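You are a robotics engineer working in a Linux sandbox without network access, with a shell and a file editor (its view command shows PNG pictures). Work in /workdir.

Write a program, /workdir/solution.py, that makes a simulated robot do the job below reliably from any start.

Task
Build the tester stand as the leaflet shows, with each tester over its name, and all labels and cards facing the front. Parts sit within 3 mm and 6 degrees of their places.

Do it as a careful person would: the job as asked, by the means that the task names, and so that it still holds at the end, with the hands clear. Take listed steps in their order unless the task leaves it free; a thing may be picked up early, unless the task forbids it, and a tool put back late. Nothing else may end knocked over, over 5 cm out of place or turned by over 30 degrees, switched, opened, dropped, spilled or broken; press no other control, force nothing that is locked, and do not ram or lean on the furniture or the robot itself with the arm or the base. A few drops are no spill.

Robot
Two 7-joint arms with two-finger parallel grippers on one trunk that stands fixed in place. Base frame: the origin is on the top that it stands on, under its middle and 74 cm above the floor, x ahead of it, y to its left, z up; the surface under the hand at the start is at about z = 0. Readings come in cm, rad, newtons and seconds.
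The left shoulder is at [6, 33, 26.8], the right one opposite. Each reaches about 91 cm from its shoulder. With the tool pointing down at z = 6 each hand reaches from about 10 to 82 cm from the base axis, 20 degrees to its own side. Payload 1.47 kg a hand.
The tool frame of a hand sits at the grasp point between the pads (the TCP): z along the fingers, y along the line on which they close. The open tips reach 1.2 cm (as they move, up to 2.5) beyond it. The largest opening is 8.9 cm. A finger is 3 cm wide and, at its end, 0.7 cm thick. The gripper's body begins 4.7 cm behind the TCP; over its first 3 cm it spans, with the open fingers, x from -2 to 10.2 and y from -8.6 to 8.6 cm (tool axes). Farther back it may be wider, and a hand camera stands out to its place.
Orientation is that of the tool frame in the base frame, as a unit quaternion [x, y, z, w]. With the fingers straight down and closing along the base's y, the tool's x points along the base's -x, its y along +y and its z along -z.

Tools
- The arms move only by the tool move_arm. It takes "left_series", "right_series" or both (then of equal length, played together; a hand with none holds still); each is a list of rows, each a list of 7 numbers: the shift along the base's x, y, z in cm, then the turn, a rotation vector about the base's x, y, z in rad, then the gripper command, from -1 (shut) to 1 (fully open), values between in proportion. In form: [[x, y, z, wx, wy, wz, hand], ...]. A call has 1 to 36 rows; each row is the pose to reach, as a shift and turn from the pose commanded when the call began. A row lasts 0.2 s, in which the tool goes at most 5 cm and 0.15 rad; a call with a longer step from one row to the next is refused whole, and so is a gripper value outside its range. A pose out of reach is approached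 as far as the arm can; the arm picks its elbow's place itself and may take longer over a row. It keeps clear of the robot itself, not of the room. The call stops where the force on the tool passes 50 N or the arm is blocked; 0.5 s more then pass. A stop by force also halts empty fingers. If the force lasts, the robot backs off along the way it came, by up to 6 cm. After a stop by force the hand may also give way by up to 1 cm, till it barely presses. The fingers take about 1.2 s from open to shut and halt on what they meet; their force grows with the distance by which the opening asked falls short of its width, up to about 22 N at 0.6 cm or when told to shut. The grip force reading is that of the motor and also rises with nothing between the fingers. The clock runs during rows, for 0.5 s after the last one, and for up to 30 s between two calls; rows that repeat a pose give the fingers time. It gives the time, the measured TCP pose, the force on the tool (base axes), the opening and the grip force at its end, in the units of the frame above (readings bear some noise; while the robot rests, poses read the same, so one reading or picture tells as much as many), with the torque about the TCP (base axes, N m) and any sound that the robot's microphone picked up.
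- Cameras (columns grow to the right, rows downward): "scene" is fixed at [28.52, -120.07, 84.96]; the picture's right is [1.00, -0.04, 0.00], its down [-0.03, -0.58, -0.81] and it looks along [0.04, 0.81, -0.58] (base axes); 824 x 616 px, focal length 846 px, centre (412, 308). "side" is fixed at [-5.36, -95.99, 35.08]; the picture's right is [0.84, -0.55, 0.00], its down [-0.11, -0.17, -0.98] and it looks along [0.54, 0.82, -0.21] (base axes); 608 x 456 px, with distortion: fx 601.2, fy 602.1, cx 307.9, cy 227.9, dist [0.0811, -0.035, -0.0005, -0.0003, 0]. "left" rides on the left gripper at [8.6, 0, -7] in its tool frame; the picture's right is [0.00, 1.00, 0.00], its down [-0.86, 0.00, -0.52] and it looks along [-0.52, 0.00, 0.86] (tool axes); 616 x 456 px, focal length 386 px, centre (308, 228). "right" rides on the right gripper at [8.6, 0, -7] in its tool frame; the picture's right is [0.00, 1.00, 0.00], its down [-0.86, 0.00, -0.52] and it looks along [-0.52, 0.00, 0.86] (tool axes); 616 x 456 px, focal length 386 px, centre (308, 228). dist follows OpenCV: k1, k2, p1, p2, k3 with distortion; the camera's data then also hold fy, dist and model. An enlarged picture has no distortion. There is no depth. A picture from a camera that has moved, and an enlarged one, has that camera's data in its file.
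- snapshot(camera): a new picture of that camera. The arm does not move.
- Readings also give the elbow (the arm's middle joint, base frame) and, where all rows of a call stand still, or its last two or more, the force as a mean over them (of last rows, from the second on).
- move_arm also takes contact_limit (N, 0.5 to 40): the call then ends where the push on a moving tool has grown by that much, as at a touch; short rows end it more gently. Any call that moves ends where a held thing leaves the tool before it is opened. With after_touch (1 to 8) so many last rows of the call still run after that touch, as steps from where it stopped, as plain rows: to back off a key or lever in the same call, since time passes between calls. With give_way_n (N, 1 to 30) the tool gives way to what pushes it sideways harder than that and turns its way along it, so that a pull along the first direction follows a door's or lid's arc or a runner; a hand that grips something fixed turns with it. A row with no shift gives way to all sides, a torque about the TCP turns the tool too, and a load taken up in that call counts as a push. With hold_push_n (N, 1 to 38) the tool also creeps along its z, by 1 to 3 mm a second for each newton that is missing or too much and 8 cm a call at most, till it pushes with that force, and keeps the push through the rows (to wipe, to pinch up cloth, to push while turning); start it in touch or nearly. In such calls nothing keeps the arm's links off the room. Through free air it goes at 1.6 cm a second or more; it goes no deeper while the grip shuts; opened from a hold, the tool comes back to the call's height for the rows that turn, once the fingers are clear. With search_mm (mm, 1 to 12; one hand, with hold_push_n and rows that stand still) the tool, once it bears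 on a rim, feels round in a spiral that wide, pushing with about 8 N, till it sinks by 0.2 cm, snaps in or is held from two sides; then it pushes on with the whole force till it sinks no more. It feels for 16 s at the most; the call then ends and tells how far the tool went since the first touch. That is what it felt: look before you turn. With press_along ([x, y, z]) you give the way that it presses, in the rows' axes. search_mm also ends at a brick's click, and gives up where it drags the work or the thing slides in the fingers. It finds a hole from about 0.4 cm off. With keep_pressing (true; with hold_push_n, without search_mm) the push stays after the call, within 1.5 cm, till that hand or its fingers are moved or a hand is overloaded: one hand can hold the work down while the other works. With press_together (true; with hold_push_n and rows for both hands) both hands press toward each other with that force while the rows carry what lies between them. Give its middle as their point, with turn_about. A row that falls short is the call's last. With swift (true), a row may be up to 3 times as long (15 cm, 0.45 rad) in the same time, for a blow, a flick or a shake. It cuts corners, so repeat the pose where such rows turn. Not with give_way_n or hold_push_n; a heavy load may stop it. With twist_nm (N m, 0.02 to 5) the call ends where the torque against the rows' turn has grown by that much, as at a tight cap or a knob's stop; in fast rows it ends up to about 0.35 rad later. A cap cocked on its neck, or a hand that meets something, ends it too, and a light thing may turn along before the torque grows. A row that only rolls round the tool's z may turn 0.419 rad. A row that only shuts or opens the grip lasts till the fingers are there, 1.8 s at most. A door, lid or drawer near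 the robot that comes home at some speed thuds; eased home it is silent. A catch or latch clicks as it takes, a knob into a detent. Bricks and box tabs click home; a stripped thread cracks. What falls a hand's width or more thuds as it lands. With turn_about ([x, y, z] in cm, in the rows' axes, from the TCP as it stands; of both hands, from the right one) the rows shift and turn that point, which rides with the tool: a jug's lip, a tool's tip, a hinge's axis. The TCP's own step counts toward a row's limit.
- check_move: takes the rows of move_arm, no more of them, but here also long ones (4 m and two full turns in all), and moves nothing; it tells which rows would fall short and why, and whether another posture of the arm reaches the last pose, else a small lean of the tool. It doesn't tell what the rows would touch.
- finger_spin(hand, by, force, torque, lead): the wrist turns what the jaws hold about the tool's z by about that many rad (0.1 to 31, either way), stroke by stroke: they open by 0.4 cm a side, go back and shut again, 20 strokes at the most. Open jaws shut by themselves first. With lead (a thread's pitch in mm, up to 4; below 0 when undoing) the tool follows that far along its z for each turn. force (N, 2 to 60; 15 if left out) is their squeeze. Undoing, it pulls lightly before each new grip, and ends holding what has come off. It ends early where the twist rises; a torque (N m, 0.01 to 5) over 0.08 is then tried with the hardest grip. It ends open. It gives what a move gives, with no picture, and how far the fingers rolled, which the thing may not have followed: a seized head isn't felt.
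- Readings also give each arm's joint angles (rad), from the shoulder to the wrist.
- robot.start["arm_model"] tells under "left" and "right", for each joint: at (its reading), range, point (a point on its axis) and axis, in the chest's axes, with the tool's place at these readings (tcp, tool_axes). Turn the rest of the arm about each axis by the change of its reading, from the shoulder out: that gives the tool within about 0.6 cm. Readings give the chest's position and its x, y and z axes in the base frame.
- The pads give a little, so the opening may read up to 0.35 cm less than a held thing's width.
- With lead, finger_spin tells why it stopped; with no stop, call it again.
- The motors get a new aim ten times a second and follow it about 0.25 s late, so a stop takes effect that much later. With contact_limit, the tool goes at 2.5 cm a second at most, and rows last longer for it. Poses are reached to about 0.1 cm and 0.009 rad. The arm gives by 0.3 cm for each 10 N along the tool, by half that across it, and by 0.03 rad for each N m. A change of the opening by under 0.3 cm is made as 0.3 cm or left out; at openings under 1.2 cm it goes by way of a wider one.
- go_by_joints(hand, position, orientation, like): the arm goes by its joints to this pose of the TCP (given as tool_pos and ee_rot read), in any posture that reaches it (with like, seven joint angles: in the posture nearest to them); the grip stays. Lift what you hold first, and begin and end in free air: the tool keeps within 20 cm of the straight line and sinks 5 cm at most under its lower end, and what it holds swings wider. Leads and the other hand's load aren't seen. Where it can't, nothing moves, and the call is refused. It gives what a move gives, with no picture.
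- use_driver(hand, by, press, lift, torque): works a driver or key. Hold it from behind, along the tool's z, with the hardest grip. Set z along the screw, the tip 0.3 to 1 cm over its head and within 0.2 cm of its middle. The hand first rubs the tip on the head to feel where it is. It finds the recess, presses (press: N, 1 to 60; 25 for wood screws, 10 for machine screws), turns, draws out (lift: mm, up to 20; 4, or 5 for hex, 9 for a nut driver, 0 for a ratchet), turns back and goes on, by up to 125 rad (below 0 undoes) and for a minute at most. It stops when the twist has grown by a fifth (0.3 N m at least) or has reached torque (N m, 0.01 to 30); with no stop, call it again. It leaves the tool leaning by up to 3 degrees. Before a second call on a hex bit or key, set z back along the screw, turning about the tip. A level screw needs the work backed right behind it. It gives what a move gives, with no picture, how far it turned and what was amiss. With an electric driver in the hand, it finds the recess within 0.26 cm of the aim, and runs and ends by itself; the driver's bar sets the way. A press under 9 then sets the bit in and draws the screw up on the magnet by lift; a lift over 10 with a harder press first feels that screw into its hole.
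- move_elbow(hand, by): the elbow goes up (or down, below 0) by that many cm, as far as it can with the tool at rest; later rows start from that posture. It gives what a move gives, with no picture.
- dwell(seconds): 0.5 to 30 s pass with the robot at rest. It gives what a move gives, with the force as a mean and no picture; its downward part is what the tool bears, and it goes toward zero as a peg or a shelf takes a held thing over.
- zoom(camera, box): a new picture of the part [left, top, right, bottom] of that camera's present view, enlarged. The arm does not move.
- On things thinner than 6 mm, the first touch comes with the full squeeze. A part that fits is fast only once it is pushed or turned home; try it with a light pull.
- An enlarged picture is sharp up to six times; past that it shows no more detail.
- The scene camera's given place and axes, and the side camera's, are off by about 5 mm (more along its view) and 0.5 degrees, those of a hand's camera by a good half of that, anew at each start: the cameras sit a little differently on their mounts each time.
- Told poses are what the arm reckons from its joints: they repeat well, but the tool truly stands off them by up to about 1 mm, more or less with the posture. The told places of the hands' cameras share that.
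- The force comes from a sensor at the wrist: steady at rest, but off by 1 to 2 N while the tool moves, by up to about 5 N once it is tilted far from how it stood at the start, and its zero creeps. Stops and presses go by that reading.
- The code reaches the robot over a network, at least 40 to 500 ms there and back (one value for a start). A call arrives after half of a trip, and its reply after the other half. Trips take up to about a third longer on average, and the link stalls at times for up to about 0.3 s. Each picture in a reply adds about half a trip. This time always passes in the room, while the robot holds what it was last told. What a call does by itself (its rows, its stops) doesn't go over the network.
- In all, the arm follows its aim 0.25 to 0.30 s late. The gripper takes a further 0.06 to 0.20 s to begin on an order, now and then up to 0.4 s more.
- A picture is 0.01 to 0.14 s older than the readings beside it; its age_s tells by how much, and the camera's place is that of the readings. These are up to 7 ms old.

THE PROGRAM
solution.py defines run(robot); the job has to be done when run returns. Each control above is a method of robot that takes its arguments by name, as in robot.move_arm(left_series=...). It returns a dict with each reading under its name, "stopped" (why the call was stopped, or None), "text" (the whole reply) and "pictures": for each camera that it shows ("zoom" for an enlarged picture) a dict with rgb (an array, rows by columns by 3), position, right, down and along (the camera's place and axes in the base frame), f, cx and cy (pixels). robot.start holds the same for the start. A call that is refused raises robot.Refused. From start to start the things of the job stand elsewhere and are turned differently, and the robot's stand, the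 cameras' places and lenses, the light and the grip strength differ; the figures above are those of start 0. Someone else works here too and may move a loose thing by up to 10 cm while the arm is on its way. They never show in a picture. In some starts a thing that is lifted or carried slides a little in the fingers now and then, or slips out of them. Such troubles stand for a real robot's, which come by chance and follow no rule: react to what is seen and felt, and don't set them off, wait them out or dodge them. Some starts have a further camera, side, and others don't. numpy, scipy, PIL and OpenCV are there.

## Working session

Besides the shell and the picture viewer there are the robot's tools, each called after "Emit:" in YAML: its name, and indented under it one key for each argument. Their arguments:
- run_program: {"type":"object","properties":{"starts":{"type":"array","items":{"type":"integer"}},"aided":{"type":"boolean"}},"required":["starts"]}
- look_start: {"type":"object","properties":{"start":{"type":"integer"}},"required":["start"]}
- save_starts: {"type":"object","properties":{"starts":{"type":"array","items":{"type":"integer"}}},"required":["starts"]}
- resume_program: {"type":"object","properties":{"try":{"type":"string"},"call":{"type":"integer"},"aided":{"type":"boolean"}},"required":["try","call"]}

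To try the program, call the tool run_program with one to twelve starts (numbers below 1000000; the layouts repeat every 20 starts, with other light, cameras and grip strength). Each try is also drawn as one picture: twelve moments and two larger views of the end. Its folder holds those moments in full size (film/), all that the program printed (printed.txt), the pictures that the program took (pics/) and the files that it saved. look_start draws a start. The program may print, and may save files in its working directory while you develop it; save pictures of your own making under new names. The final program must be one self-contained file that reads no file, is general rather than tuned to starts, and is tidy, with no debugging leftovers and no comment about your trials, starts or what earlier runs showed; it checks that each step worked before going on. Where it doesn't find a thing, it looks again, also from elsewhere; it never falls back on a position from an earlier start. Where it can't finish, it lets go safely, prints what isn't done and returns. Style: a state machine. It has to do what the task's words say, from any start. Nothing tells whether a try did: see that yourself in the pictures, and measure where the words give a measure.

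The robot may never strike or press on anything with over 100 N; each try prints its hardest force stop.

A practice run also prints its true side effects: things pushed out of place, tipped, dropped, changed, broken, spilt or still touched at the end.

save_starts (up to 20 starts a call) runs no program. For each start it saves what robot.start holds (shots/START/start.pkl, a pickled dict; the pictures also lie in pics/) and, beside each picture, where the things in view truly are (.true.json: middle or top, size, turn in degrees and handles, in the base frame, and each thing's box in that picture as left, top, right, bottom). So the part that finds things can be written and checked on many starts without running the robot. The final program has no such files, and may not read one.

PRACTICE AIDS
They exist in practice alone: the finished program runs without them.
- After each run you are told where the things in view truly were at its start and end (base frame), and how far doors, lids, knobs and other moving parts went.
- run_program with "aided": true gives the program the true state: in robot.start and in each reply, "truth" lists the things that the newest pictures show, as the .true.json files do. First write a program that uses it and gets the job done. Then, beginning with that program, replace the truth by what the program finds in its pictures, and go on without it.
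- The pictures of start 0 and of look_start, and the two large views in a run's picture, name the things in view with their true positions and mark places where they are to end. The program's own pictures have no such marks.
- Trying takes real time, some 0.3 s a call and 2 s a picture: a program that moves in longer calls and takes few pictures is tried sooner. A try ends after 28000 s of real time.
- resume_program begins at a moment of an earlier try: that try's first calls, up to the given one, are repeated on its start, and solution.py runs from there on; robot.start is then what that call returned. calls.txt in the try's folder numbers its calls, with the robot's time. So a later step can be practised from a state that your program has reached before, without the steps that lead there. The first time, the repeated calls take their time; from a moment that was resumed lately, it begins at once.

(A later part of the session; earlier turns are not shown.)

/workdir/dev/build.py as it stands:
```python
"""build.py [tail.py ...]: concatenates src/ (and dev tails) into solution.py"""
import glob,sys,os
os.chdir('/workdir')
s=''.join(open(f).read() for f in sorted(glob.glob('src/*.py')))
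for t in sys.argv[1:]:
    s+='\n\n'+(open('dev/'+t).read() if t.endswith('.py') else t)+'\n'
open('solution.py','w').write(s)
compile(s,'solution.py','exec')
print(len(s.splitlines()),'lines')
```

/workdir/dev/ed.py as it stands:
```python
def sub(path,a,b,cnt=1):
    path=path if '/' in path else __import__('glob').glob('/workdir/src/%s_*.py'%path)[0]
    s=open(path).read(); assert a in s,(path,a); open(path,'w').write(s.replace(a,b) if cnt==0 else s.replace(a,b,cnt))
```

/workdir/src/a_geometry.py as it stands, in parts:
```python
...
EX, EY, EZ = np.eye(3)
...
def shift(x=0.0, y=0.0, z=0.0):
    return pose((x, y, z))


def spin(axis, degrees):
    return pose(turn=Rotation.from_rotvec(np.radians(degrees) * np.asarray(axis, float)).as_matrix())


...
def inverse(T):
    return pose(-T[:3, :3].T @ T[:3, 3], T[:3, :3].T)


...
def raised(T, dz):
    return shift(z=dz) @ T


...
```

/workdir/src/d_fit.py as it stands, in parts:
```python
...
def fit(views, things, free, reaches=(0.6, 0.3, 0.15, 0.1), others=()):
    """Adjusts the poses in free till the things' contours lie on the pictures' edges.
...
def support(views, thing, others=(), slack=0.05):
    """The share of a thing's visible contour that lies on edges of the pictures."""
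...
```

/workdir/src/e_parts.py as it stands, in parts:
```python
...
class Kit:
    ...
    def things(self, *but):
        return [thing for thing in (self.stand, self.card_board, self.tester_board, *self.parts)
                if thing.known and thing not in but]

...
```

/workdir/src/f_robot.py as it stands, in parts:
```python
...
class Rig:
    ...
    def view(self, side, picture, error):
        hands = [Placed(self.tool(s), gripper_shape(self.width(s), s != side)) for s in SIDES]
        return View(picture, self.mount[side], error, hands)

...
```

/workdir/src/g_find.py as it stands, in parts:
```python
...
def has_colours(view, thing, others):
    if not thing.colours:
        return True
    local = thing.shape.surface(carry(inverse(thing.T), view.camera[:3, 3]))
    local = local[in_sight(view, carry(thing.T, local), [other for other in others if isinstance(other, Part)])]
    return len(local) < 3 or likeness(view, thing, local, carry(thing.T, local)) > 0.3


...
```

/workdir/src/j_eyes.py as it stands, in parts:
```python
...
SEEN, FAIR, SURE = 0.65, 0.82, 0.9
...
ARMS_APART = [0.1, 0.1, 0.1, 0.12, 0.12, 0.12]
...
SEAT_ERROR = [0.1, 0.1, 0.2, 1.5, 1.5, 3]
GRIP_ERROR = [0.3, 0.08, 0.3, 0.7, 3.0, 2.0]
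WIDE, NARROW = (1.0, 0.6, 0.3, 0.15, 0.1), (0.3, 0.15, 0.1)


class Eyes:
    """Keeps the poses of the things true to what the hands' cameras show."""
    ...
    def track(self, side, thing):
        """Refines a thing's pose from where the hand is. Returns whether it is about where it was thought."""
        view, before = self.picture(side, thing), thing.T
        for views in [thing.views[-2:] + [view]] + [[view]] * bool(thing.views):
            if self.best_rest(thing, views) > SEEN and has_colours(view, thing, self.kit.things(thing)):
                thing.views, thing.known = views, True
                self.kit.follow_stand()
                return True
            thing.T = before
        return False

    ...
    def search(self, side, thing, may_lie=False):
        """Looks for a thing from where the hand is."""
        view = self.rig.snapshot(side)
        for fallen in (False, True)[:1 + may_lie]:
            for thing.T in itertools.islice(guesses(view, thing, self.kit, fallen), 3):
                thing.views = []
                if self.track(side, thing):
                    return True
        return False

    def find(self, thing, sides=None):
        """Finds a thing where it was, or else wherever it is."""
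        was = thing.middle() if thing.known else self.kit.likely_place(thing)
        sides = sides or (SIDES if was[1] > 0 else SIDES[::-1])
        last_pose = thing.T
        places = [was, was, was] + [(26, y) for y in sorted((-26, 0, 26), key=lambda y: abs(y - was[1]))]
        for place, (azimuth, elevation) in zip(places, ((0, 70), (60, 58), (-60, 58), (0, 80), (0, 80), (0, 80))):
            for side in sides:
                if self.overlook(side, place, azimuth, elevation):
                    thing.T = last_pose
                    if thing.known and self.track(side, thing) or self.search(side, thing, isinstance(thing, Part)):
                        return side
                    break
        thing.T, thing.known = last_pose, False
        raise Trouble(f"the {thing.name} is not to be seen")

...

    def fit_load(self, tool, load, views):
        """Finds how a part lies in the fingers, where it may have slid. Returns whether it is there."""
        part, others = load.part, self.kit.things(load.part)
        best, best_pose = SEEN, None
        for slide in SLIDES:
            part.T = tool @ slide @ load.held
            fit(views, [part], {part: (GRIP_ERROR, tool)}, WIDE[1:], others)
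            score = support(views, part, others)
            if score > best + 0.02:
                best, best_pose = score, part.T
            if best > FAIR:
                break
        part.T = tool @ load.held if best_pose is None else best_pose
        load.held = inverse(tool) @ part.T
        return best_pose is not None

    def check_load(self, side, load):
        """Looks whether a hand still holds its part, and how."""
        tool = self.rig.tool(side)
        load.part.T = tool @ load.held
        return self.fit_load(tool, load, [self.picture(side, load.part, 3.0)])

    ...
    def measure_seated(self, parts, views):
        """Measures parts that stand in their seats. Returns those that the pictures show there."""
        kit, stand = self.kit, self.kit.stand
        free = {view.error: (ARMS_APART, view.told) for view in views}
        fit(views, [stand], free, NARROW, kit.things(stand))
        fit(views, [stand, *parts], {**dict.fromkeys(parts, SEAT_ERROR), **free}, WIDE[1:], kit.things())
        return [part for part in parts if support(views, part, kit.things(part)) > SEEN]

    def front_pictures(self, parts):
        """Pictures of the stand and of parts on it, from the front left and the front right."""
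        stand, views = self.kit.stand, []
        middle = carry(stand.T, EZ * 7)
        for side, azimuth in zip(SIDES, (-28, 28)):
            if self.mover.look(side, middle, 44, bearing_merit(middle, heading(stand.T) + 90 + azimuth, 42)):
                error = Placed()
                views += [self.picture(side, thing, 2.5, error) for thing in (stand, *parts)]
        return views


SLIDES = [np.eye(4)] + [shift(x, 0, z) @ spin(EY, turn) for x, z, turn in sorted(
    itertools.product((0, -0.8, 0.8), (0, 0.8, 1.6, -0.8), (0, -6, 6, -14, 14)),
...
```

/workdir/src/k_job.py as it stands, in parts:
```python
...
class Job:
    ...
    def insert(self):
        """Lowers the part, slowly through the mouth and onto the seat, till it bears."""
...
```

View /workdir/v/a.png

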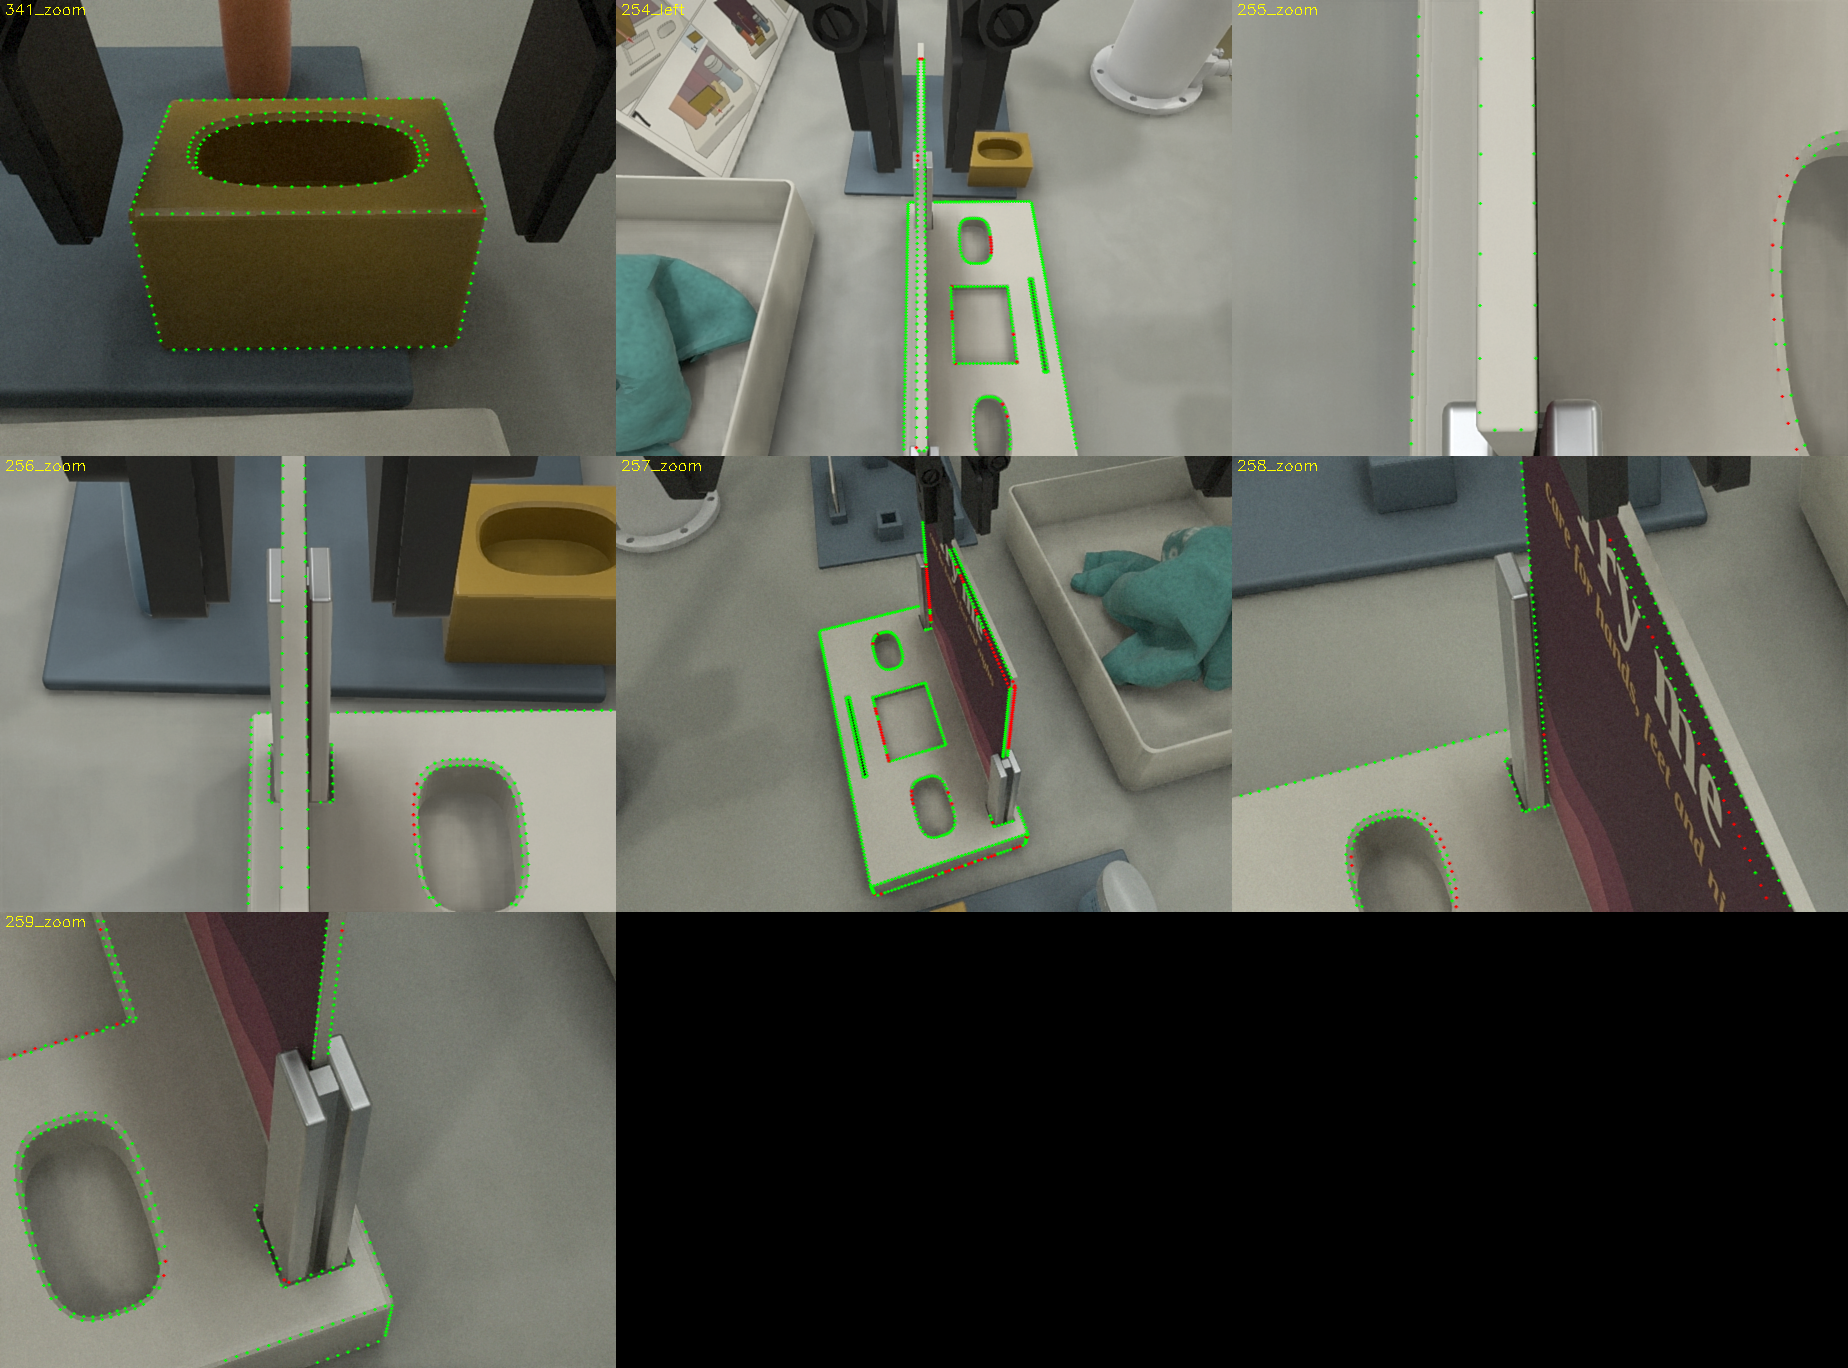

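```bash
cd /workdir && python3 - <<'EOF'
import sys; sys.path.insert(0,'dev')
from ed import sub
sub('j'," > SEEN and has_colours(view, thing, self.kit.things(thing)):"," > SEEN:")
sub('j','''                thing.views = []
                if self.track(side, thing):
                    return True
        return False
''','''                thing.views = []
                if self.track(side, thing) and has_colours(thing.views[-1], thing, self.kit.things(thing)):
                    return True
        thing.known = False
        return False
''')
sub('j','''        last_pose = thing.T
        places''','''        last_pose, known = thing.T, thing.known
        places''')
sub('j',"if thing.known and self.track(side, thing) or","if known and self.track(side, thing) or")
sub('j',"        thing.T, thing.known = last_pose, False\n","        thing.T, thing.known = last_pose, known\n")
open('src/d_fit.py','a').write('''

def best_fit(views, thing, tries, others, enough):
    """Fits a thing from each try (pose, likely error, reaches) till one is good enough. Returns the best support."""
    best, best_pose = 0.0, thing.T
    for thing.T, spread, reaches in tries:
        fit(views, [thing], {thing: spread}, reaches, others)
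        score = support(views, thing, others)
        if score > best + 0.015:
            best, best_pose = score, thing.T
        if best > enough:
            break
    thing.T = best_pose
    return best
''')
s=open('src/j_eyes.py').read()
i=s.index('    def fit_load'); j=s.index('    def check_load')
s=s[:i]+'''    def fit_load(self, tool, load, views):
        """Finds how a part lies in the fingers, where it may have slid. Returns whether it is there."""
        part, others, spread = load.part, self.kit.things(load.part), (GRIP_ERROR, tool)
        expected = tool @ load.held
        tries = [(expected, spread, NARROW)] + [(raised(expected, -sag), spread, WIDE[1:]) for sag in (0, 0.9)]
        score = best_fit(views, part, tries, others, 0.97)
        if score < FAIR:
            tries = [(tool @ slide @ load.held, spread, WIDE[1:]) for slide in SLIDES]
            score = best_fit(views, part, [(part.T, spread, NARROW[2:]), *tries], others, FAIR)
        if score < SEEN:
            part.T = expected
        load.held = inverse(tool) @ part.T
        return score >= SEEN

'''+s[j:]
i=s.index('        free = {view.error: (ARMS_APART, view.told) for view in views}\n        fit(views, [stand], free, NARROW'); j=s.index('    def front_pictures')
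s=s[:i]+'''        fit(views, [stand], {view.error: (ARMS_APART, view.told) for view in views}, NARROW, kit.things(stand))
        return [part for part in parts if SEEN < best_fit(
            views, part, [(part.T, SEAT_ERROR, reaches) for reaches in (NARROW[1:], WIDE[1:])], kit.things(part), SURE)]

'''+s[j:]
i=s.index('SLIDES = ')
s=s[:i].rstrip()+'\n'
s=s.replace('''WIDE, NARROW = (1.0, 0.6, 0.3, 0.15, 0.1), (0.3, 0.15, 0.1)
''','''WIDE, NARROW = (1.0, 0.6, 0.3, 0.15, 0.1), (0.3, 0.15, 0.1)
SLIDES = [shift(z=sag) @ spin(EY, turn) for sag, turn in sorted(
    itertools.product((0, 0.9, 1.8), (0, -6, 6, -14, 14)), key=lambda slide: slide[0] + abs(slide[1]) / 8)[1:]]
''')
open('src/j_eyes.py','w').write(s)
EOF
python3 dev/build.py dbg.py
```

```text
1982 lines
```

Emit:
run_program:
  starts: [0,3]
  aided: true

```text
start 0: the program ran to its end; ended at 855 s after 578 calls; force stops 0; side effects: none; picture: runs/013_start0/film.png
truly, at the start (base frame, cm): tester stand middle [27.4, -1.3, 1.2], turned -88.0 degrees; plinth middle [25.0, -17.7, 2.2], turned -179.0 degrees; night lotion tester middle [36.3, -28.3, 5.9], turned -90.0 degrees; hand lotion tester middle [26.7, -28.3, 5.4], turned -90.0 degrees; foot talc tester middle [36.3, -19.0, 4.8], turned -90.0 degrees; grooved post middle [31.0, 35.4, 5.8], turned -93.0 degrees; grooved post middle [30.3, 22.4, 5.8], turned -93.0 degrees; header card middle [37.3, 28.5, 9.3], turned -93.0 degrees; price ticket middle [25.4, 29.2, 2.7], turned -93.0 degrees; tester board middle [31.5, -23.5, 0.3], turned -90.0 degrees; tester stand leaflet middle [60.8, -35.9, 13.3], turned -92.0 degrees; baby t-shirt middle [54.1, 3.0, 3.8], its own corners (two of the hem, then the upper outer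 ends) [[49.3, -0.6, 0.6], [52.6, 0.8, 0.6], [62.3, -2.1, 1.1], [50.5, 12.2, 0.5]], the middle of its top edge [62.2, 7.5, 1.1], 24% lying open; card board middle [31.2, 28.9, 1.9], turned -93.0 degrees; linen basket middle [53.5, 4.0, 3.5], turned -90.0 degrees
truly, at the end (base frame, cm): tester stand middle [27.4, -1.3, 1.2], turned -88.0 degrees; plinth middle [27.3, -1.4, 3.2], turned -88.0 degrees; night lotion tester middle [27.3, -1.4, 8.6], turned -87.0 degrees; hand lotion tester middle [27.0, 5.8, 5.7], turned -87.0 degrees; foot talc tester middle [27.5, -8.6, 5.1], turned -88.0 degrees; grooved post middle [32.0, -10.3, 5.4], turned -87.0 degrees; grooved post middle [31.2, 8.0, 5.4], turned -87.0 degrees; header card middle [31.6, -1.2, 10.9], turned -87.0 degrees; price ticket middle [23.1, -1.6, 3.1], turned -88.0 degrees; pump head middle [31.0, -72.0, 18.9], turned -90.0 degrees; screw collar middle [31.0, -70.0, 13.5], turned -90.0 degrees; lotion pump middle [31.0, -70.0, 12.0], turned -90.0 degrees; bulk lotion bottle middle [31.0, -70.0, 6.9], turned -90.0 degrees; tester stand leaflet middle [60.8, -35.9, 13.3], turned -92.0 degrees; card board middle [31.2, 28.9, 1.9], turned -93.0 degrees
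The tester stand is built.

start 3: the program ran to its end; ended at 1323 s after 913 calls; force stops 0; side effects: none; picture: runs/013_start3/film.png
truly, at the start (base frame, cm): tester stand middle [25.7, 0.7, 1.2], turned -93.0 degrees; plinth middle [22.9, -18.3, 2.2], turned -95.0 degrees; night lotion tester middle [31.7, -26.7, 5.9], turned -90.0 degrees; hand lotion tester middle [22.1, -26.8, 5.4], turned -90.0 degrees; foot talc tester middle [33.7, -15.7, 4.8], turned 146.0 degrees; grooved post middle [26.1, 35.0, 5.8], turned -96.0 degrees; grooved post middle [24.6, 22.1, 5.8], turned -96.0 degrees; header card middle [32.0, 27.8, 9.3], turned -96.0 degrees; price ticket middle [20.1, 29.1, 2.7], turned -96.0 degrees; tester stand leaflet middle [53.0, -38.6, 13.3], turned -99.0 degrees; baby t-shirt middle [49.1, 3.0, 3.8], its own corners (two of the hem, then the upper outer ends) [[44.3, -0.6, 0.6], [47.6, 0.8, 0.6], [57.3, -2.1, 1.1], [45.5, 12.2, 0.5]], the middle of its top edge [57.2, 7.5, 1.1], 24% lying open; tester board middle [26.9, -21.9, 0.3], turned -90.0 degrees; linen basket middle [48.5, 4.0, 3.5], turned -90.0 degrees; card board middle [25.8, 28.5, 1.9], turned -96.0 degrees
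truly, at the end (base frame, cm): tester stand middle [25.7, 0.7, 1.2], turned -93.0 degrees; plinth middle [25.6, 0.7, 3.2], turned -93.0 degrees; night lotion tester middle [25.6, 0.6, 8.6], turned -91.0 degrees; hand lotion tester middle [25.9, 7.9, 5.7], turned -93.0 degrees; foot talc tester middle [25.1, -6.5, 5.1], turned -93.0 degrees; grooved post middle [29.3, -8.7, 5.4], turned -93.0 degrees; grooved post middle [30.5, 9.5, 5.4], turned -93.0 degrees; header card middle [29.9, 0.4, 10.9], turned -94.0 degrees; price ticket middle [21.3, 0.9, 3.1], turned -94.0 degrees; screw collar middle [26.0, -70.0, 13.5], turned -90.0 degrees; lotion pump middle [26.0, -70.0, 12.0], turned -90.0 degrees; tester stand leaflet middle [53.0, -38.6, 13.3], turned -99.0 degrees; bulk lotion bottle middle [26.0, -70.0, 6.9], turned -90.0 degrees; card board middle [25.8, 28.5, 1.9], turned -96.0 degrees
The header card is not seen in its place.
The header card is not seen in its place.
The header card is not seen in its place.
The right post is not seen in its place.
The right post is not seen in its place.
The right post is not seen in its place.
Not done: right post.
```

View /workdir/runs/013_start0/film.png

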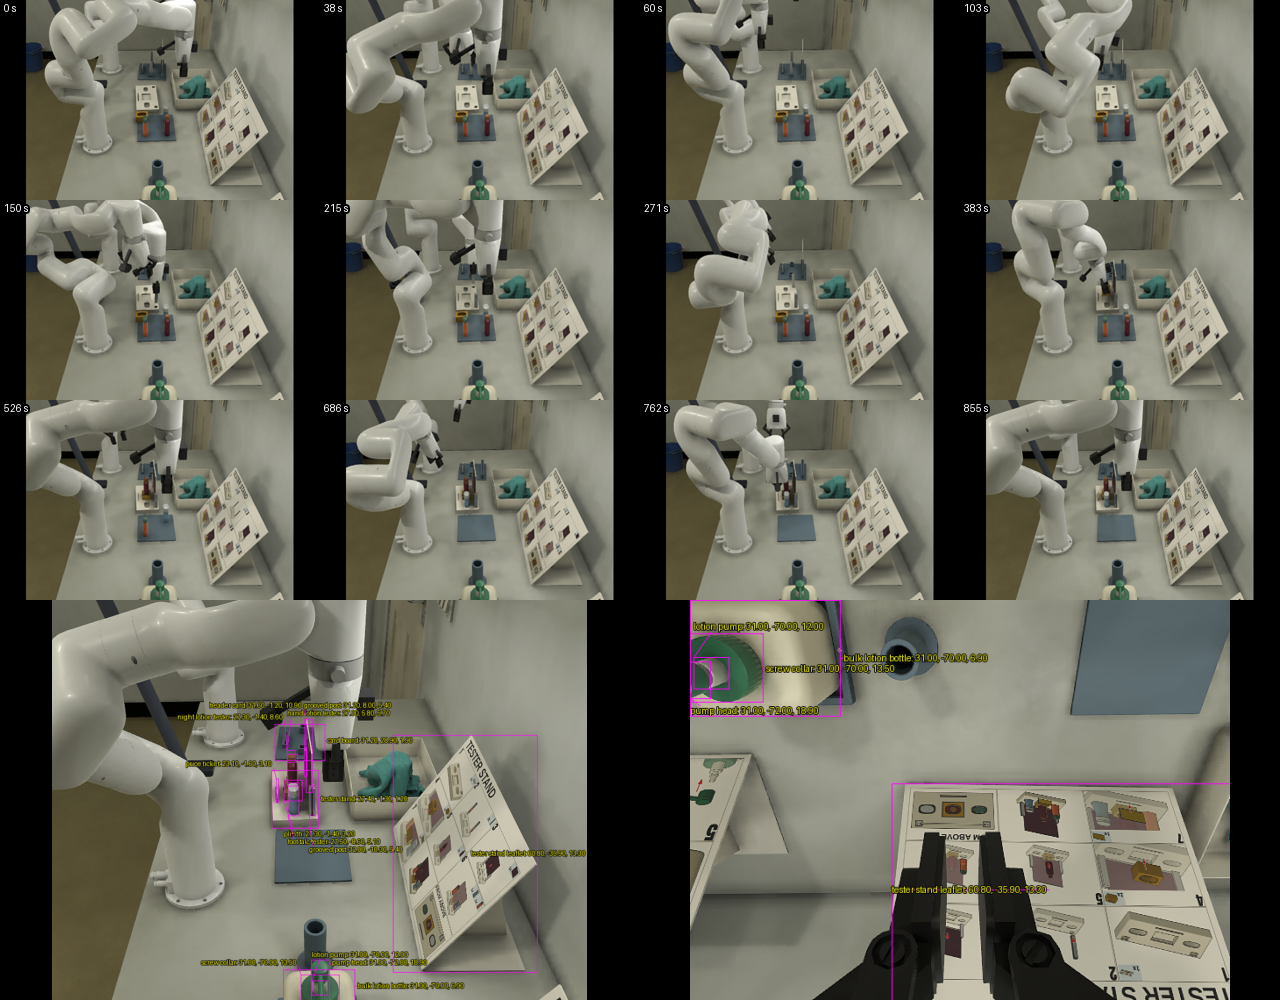

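```bash
cd /workdir; cp solution.py dev/keep_013.py; grep -E "^#|measure_seated|on stand|left -?[0-9]|miss|ink" runs/013_start0/log.txt | grep -vE "CHOOSE|MAKE_PLAN|RELEASE|CARRY|LIFT|TAKE|APPROACH|measure_seated stand|INSERT" | cut -c1-170 | sed -n '14,200p'; grep -E "measure_seated (header|right post)" runs/013_start3/log.txt | cut -c1-170
```

```text
    #176 measure_seated left post  -> True [31.19  7.96  0.41] y-87.0 t0.1 err [-0.   -0.05  0.01] dyaw 0.0 sup [0.96, 0.97, 0.75, 0.94]
  on stand [ 0.   -0.04 -0.02  0.06  0.04  0.65]
#176 t=261 rt=159 LOCATE header card
    #182 ink header card 0.183
#200 t=303 rt=177 ALIGN header card
  miss 0.042 held-nominal [-0.01 -0.03 -0.08  0.01  0.08 -0.03]
  left 0.02
#236 t=347 rt=209 VERIFY header card
    #242 measure_seated header card  -> True [31.53 -1.2   2.44] y-87.4 t0.1 err [-0.05  0.01  0.04] dyaw -0.4 sup [0.99, 1.0, 0.98, 0.82, 1.0, 0.99]
  on stand [ 0.07 -0.02  0.02 -0.15 -0.12  0.17]
#242 t=347 rt=212 LOCATE plinth
#261 t=383 rt=229 ALIGN plinth
  miss 0.034 held-nominal [-0.01  0.   -0.   -0.25 -0.52 -0.07]
  left 0.04
#295 t=435 rt=261 VERIFY plinth
    #299 measure_seated plinth  -> True [27.34 -1.39  1.63] y92.6 t0.5 err [0.03 0.   0.03] dyaw -179.4 sup [0.98, 0.98, 0.96, 0.99]
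  on stand [   0.04    0.06   -0.      0.      0.91 -178.88]
#299 t=435 rt=263 LOCATE night lotion
    #306 ink night lotion 0.255
#323 t=473 rt=280 ALIGN night lotion
  miss 0.038 held-nominal [-0.06  0.08  0.   -0.68  0.14  1.24]
  left 0.04
#353 t=510 rt=306 VERIFY night lotion
    #357 measure_seated night lotion  -> True [27.3  -1.39  3.38] y-88.2 t0.1 err [-0.    0.    0.08] dyaw -1.2 sup [0.87, 0.99, 0.95, 1.0]
  on stand [ 0.04  0.02  0.09 -0.04  0.01 -0.63]
#357 t=510 rt=308 LOCATE foot talc
    #363 ink foot talc 0.079
#380 t=547 rt=324 ALIGN foot talc
  miss 0.026 held-nominal [-0.02 -0.06 -0.01 -0.05  0.6  -1.34]
  left 0.00
#410 t=588 rt=349 VERIFY foot talc
    #414 measure_seated foot talc  -> True [27.43 -8.57  0.96] y-85.7 t0.3 err [-0.09  0.01  0.1 ] dyaw 2.3 sup [0.97, 1.0, 0.92, 1.0]
  on stand [-0.03 -0.01  0.03  0.33  0.34  1.99]
#414 t=588 rt=351 LOCATE hand lotion
    #424 ink hand lotion 0.078
#441 t=644 rt=373 ALIGN hand lotion
  miss 0.089 held-nominal [ 0.07 -0.01  0.05  0.24  0.09  0.85]
  left 0.03
#471 t=682 rt=398 VERIFY hand lotion
    #475 measure_seated hand lotion  -> True [26.92  5.8   0.98] y-88.0 t0.3 err [-0.06 -0.02  0.14] dyaw -1.0 sup [1.0, 1.0, 0.92, 1.0]
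  on stand [ 0.02  0.02  0.06 -0.21  0.2  -0.34]
#475 t=682 rt=400 LOCATE price ticket
    #481 ink price ticket 0.003
#503 t=735 rt=421 ALIGN price ticket
  miss 0.039 held-nominal [ 0.31 -0.18  0.17 -1.1   0.44  2.18]
  left 0.67
#536 t=801 rt=460 VERIFY price ticket
    #540 measure_seated price ticket  -> True [22.97 -1.38  1.49] y-87.3 t2.3 err [-0.05  0.22  0.29] dyaw 0.7 ttilt 4 sup [0.96, 0.95, 0.72, 0.74]
  on stand [-0.07 -0.11  0.01 -2.17  0.02  0.26]
#540 t=801 rt=462 REVIEW 
    #573 measure_seated right post  -> True [ 31.99 -10.26   0.35] y-86.3 t0.2 err [-0.01  0.03 -0.05] dyaw 0.7 sup 0.89
    #573 measure_seated left post  -> True [31.18  8.06  0.38] y-86.9 t0.3 err [-0.01  0.03 -0.02] dyaw 0.1 sup 0.87
    #573 measure_seated header card  -> True [31.62 -1.17  2.33] y-87.2 t0.3 err [ 0.04 -0.01 -0.07] dyaw -0.2 sup 0.85
    #573 measure_seated plinth  -> True [27.26 -1.34  1.56] y92.3 t0.3 err [-0.05  0.06 -0.04] dyaw -179.7 sup 0.93
    #573 measure_seated night lotion  -> True [27.37 -1.35  3.31] y-87.3 t0.8 err [-0.    0.03  0.01] dyaw -0.3 sup 0.95
    #573 measure_seated foot talc  -> True [27.53 -8.53  0.91] y-88.9 t0.8 err [-0.03  0.09  0.04] dyaw -0.9 sup 0.91
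    #573 measure_seated hand lotion  -> True [26.99  5.9   0.94] y-87.8 t0.4 err [-0.03  0.07  0.1 ] dyaw -0.8 sup 0.97
    #573 measure_seated price ticket  -> True [23.03 -1.58  1.13] y-87.4 t3.5 err [ 0.05  0.03 -0.08] dyaw 0.6 ttilt 4 sup 0.93
    #573 ink header card 0.176
    #573 ink night lotion 0.215
    #573 ink foot talc 0.057
    #573 ink hand lotion 0.069
    #573 ink price ticket 0.132
    #573 ink header card None
    #573 ink night lotion 0.219
    #573 ink foot talc 0.064
    #573 ink hand lotion 0.064
    #573 ink price ticket 0.136
#573 t=836 rt=487 FINISH 
    #138 measure_seated right post  -> True [29.35 -8.64  0.48] y-92.8 t0.2 err [0.06 0.05 0.08] dyaw 0.2 sup [0.99, 0.88, 0.93, 0.91]
    #263 measure_seated header card  -> True [30.02  0.46  2.11] y-93.6 t0.5 err [ 0.05  0.07 -0.29] dyaw 0.4 sup [0.96, 0.99, 1.0, 0.71, 0.89, 0.99]
    #279 measure_seated header card  -> True [29.66  0.43  2.63] y-93.4 t0.6 err [-0.33  0.01  0.23] dyaw 0.6 sup [0.95, 0.85, 0.87, 0.82]
    #306 measure_seated header card  -> True [29.62  0.42  2.66] y-93.5 t0.7 err [-0.38  0.02  0.26] dyaw 0.5 sup [0.96, 0.89, 0.8, 0.8]
    #402 measure_seated header card  -> True [29.91  0.41  2.36] y-93.9 t0.3 err [ 0.01  0.05 -0.04] dyaw 0.1 sup [0.94, 0.91, 0.99, 0.71, 0.95, 1.0]
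    #832 measure_seated right post  -> True [29.21 -8.65  0.32] y-80.4 t0.3 err [-0.11  0.06 -0.08] dyaw 12.6 sup 0.85
    #832 measure_seated header card  -> True [29.87  0.45  2.34] y-94.0 t0.4 err [ 0.02  0.07 -0.06] dyaw 0.0 sup 0.83
    #843 measure_seated right post  -> True [29.27 -8.69  0.39] y-93.1 t0.1 err [-0.03 -0.   -0.01] dyaw -0.1 sup [0.3, 0.84, 0.86, 0.98]
    #870 measure_seated right post  -> True [29.2  -8.62  0.35] y-80.5 t0.2 err [-0.12  0.08 -0.05] dyaw 12.5 sup 0.88
    #870 measure_seated header card  -> True [29.88  0.47  2.33] y-94.0 t0.4 err [ 0.04  0.08 -0.07] dyaw 0.0 sup 0.83
    #881 measure_seated right post  -> True [29.29 -8.68  0.38] y-93.3 t0.1 err [-0.02  0.01 -0.02] dyaw -0.3 sup [0.3, 0.83, 0.9, 0.99]
    #908 measure_seated right post  -> True [29.2  -8.61  0.36] y-80.4 t0.2 err [-0.12  0.09 -0.04] dyaw 12.6 sup 0.88
    #908 measure_seated header card  -> True [29.87  0.48  2.34] y-93.9 t0.4 err [ 0.03  0.09 -0.06] dyaw 0.1 sup 0.83
```

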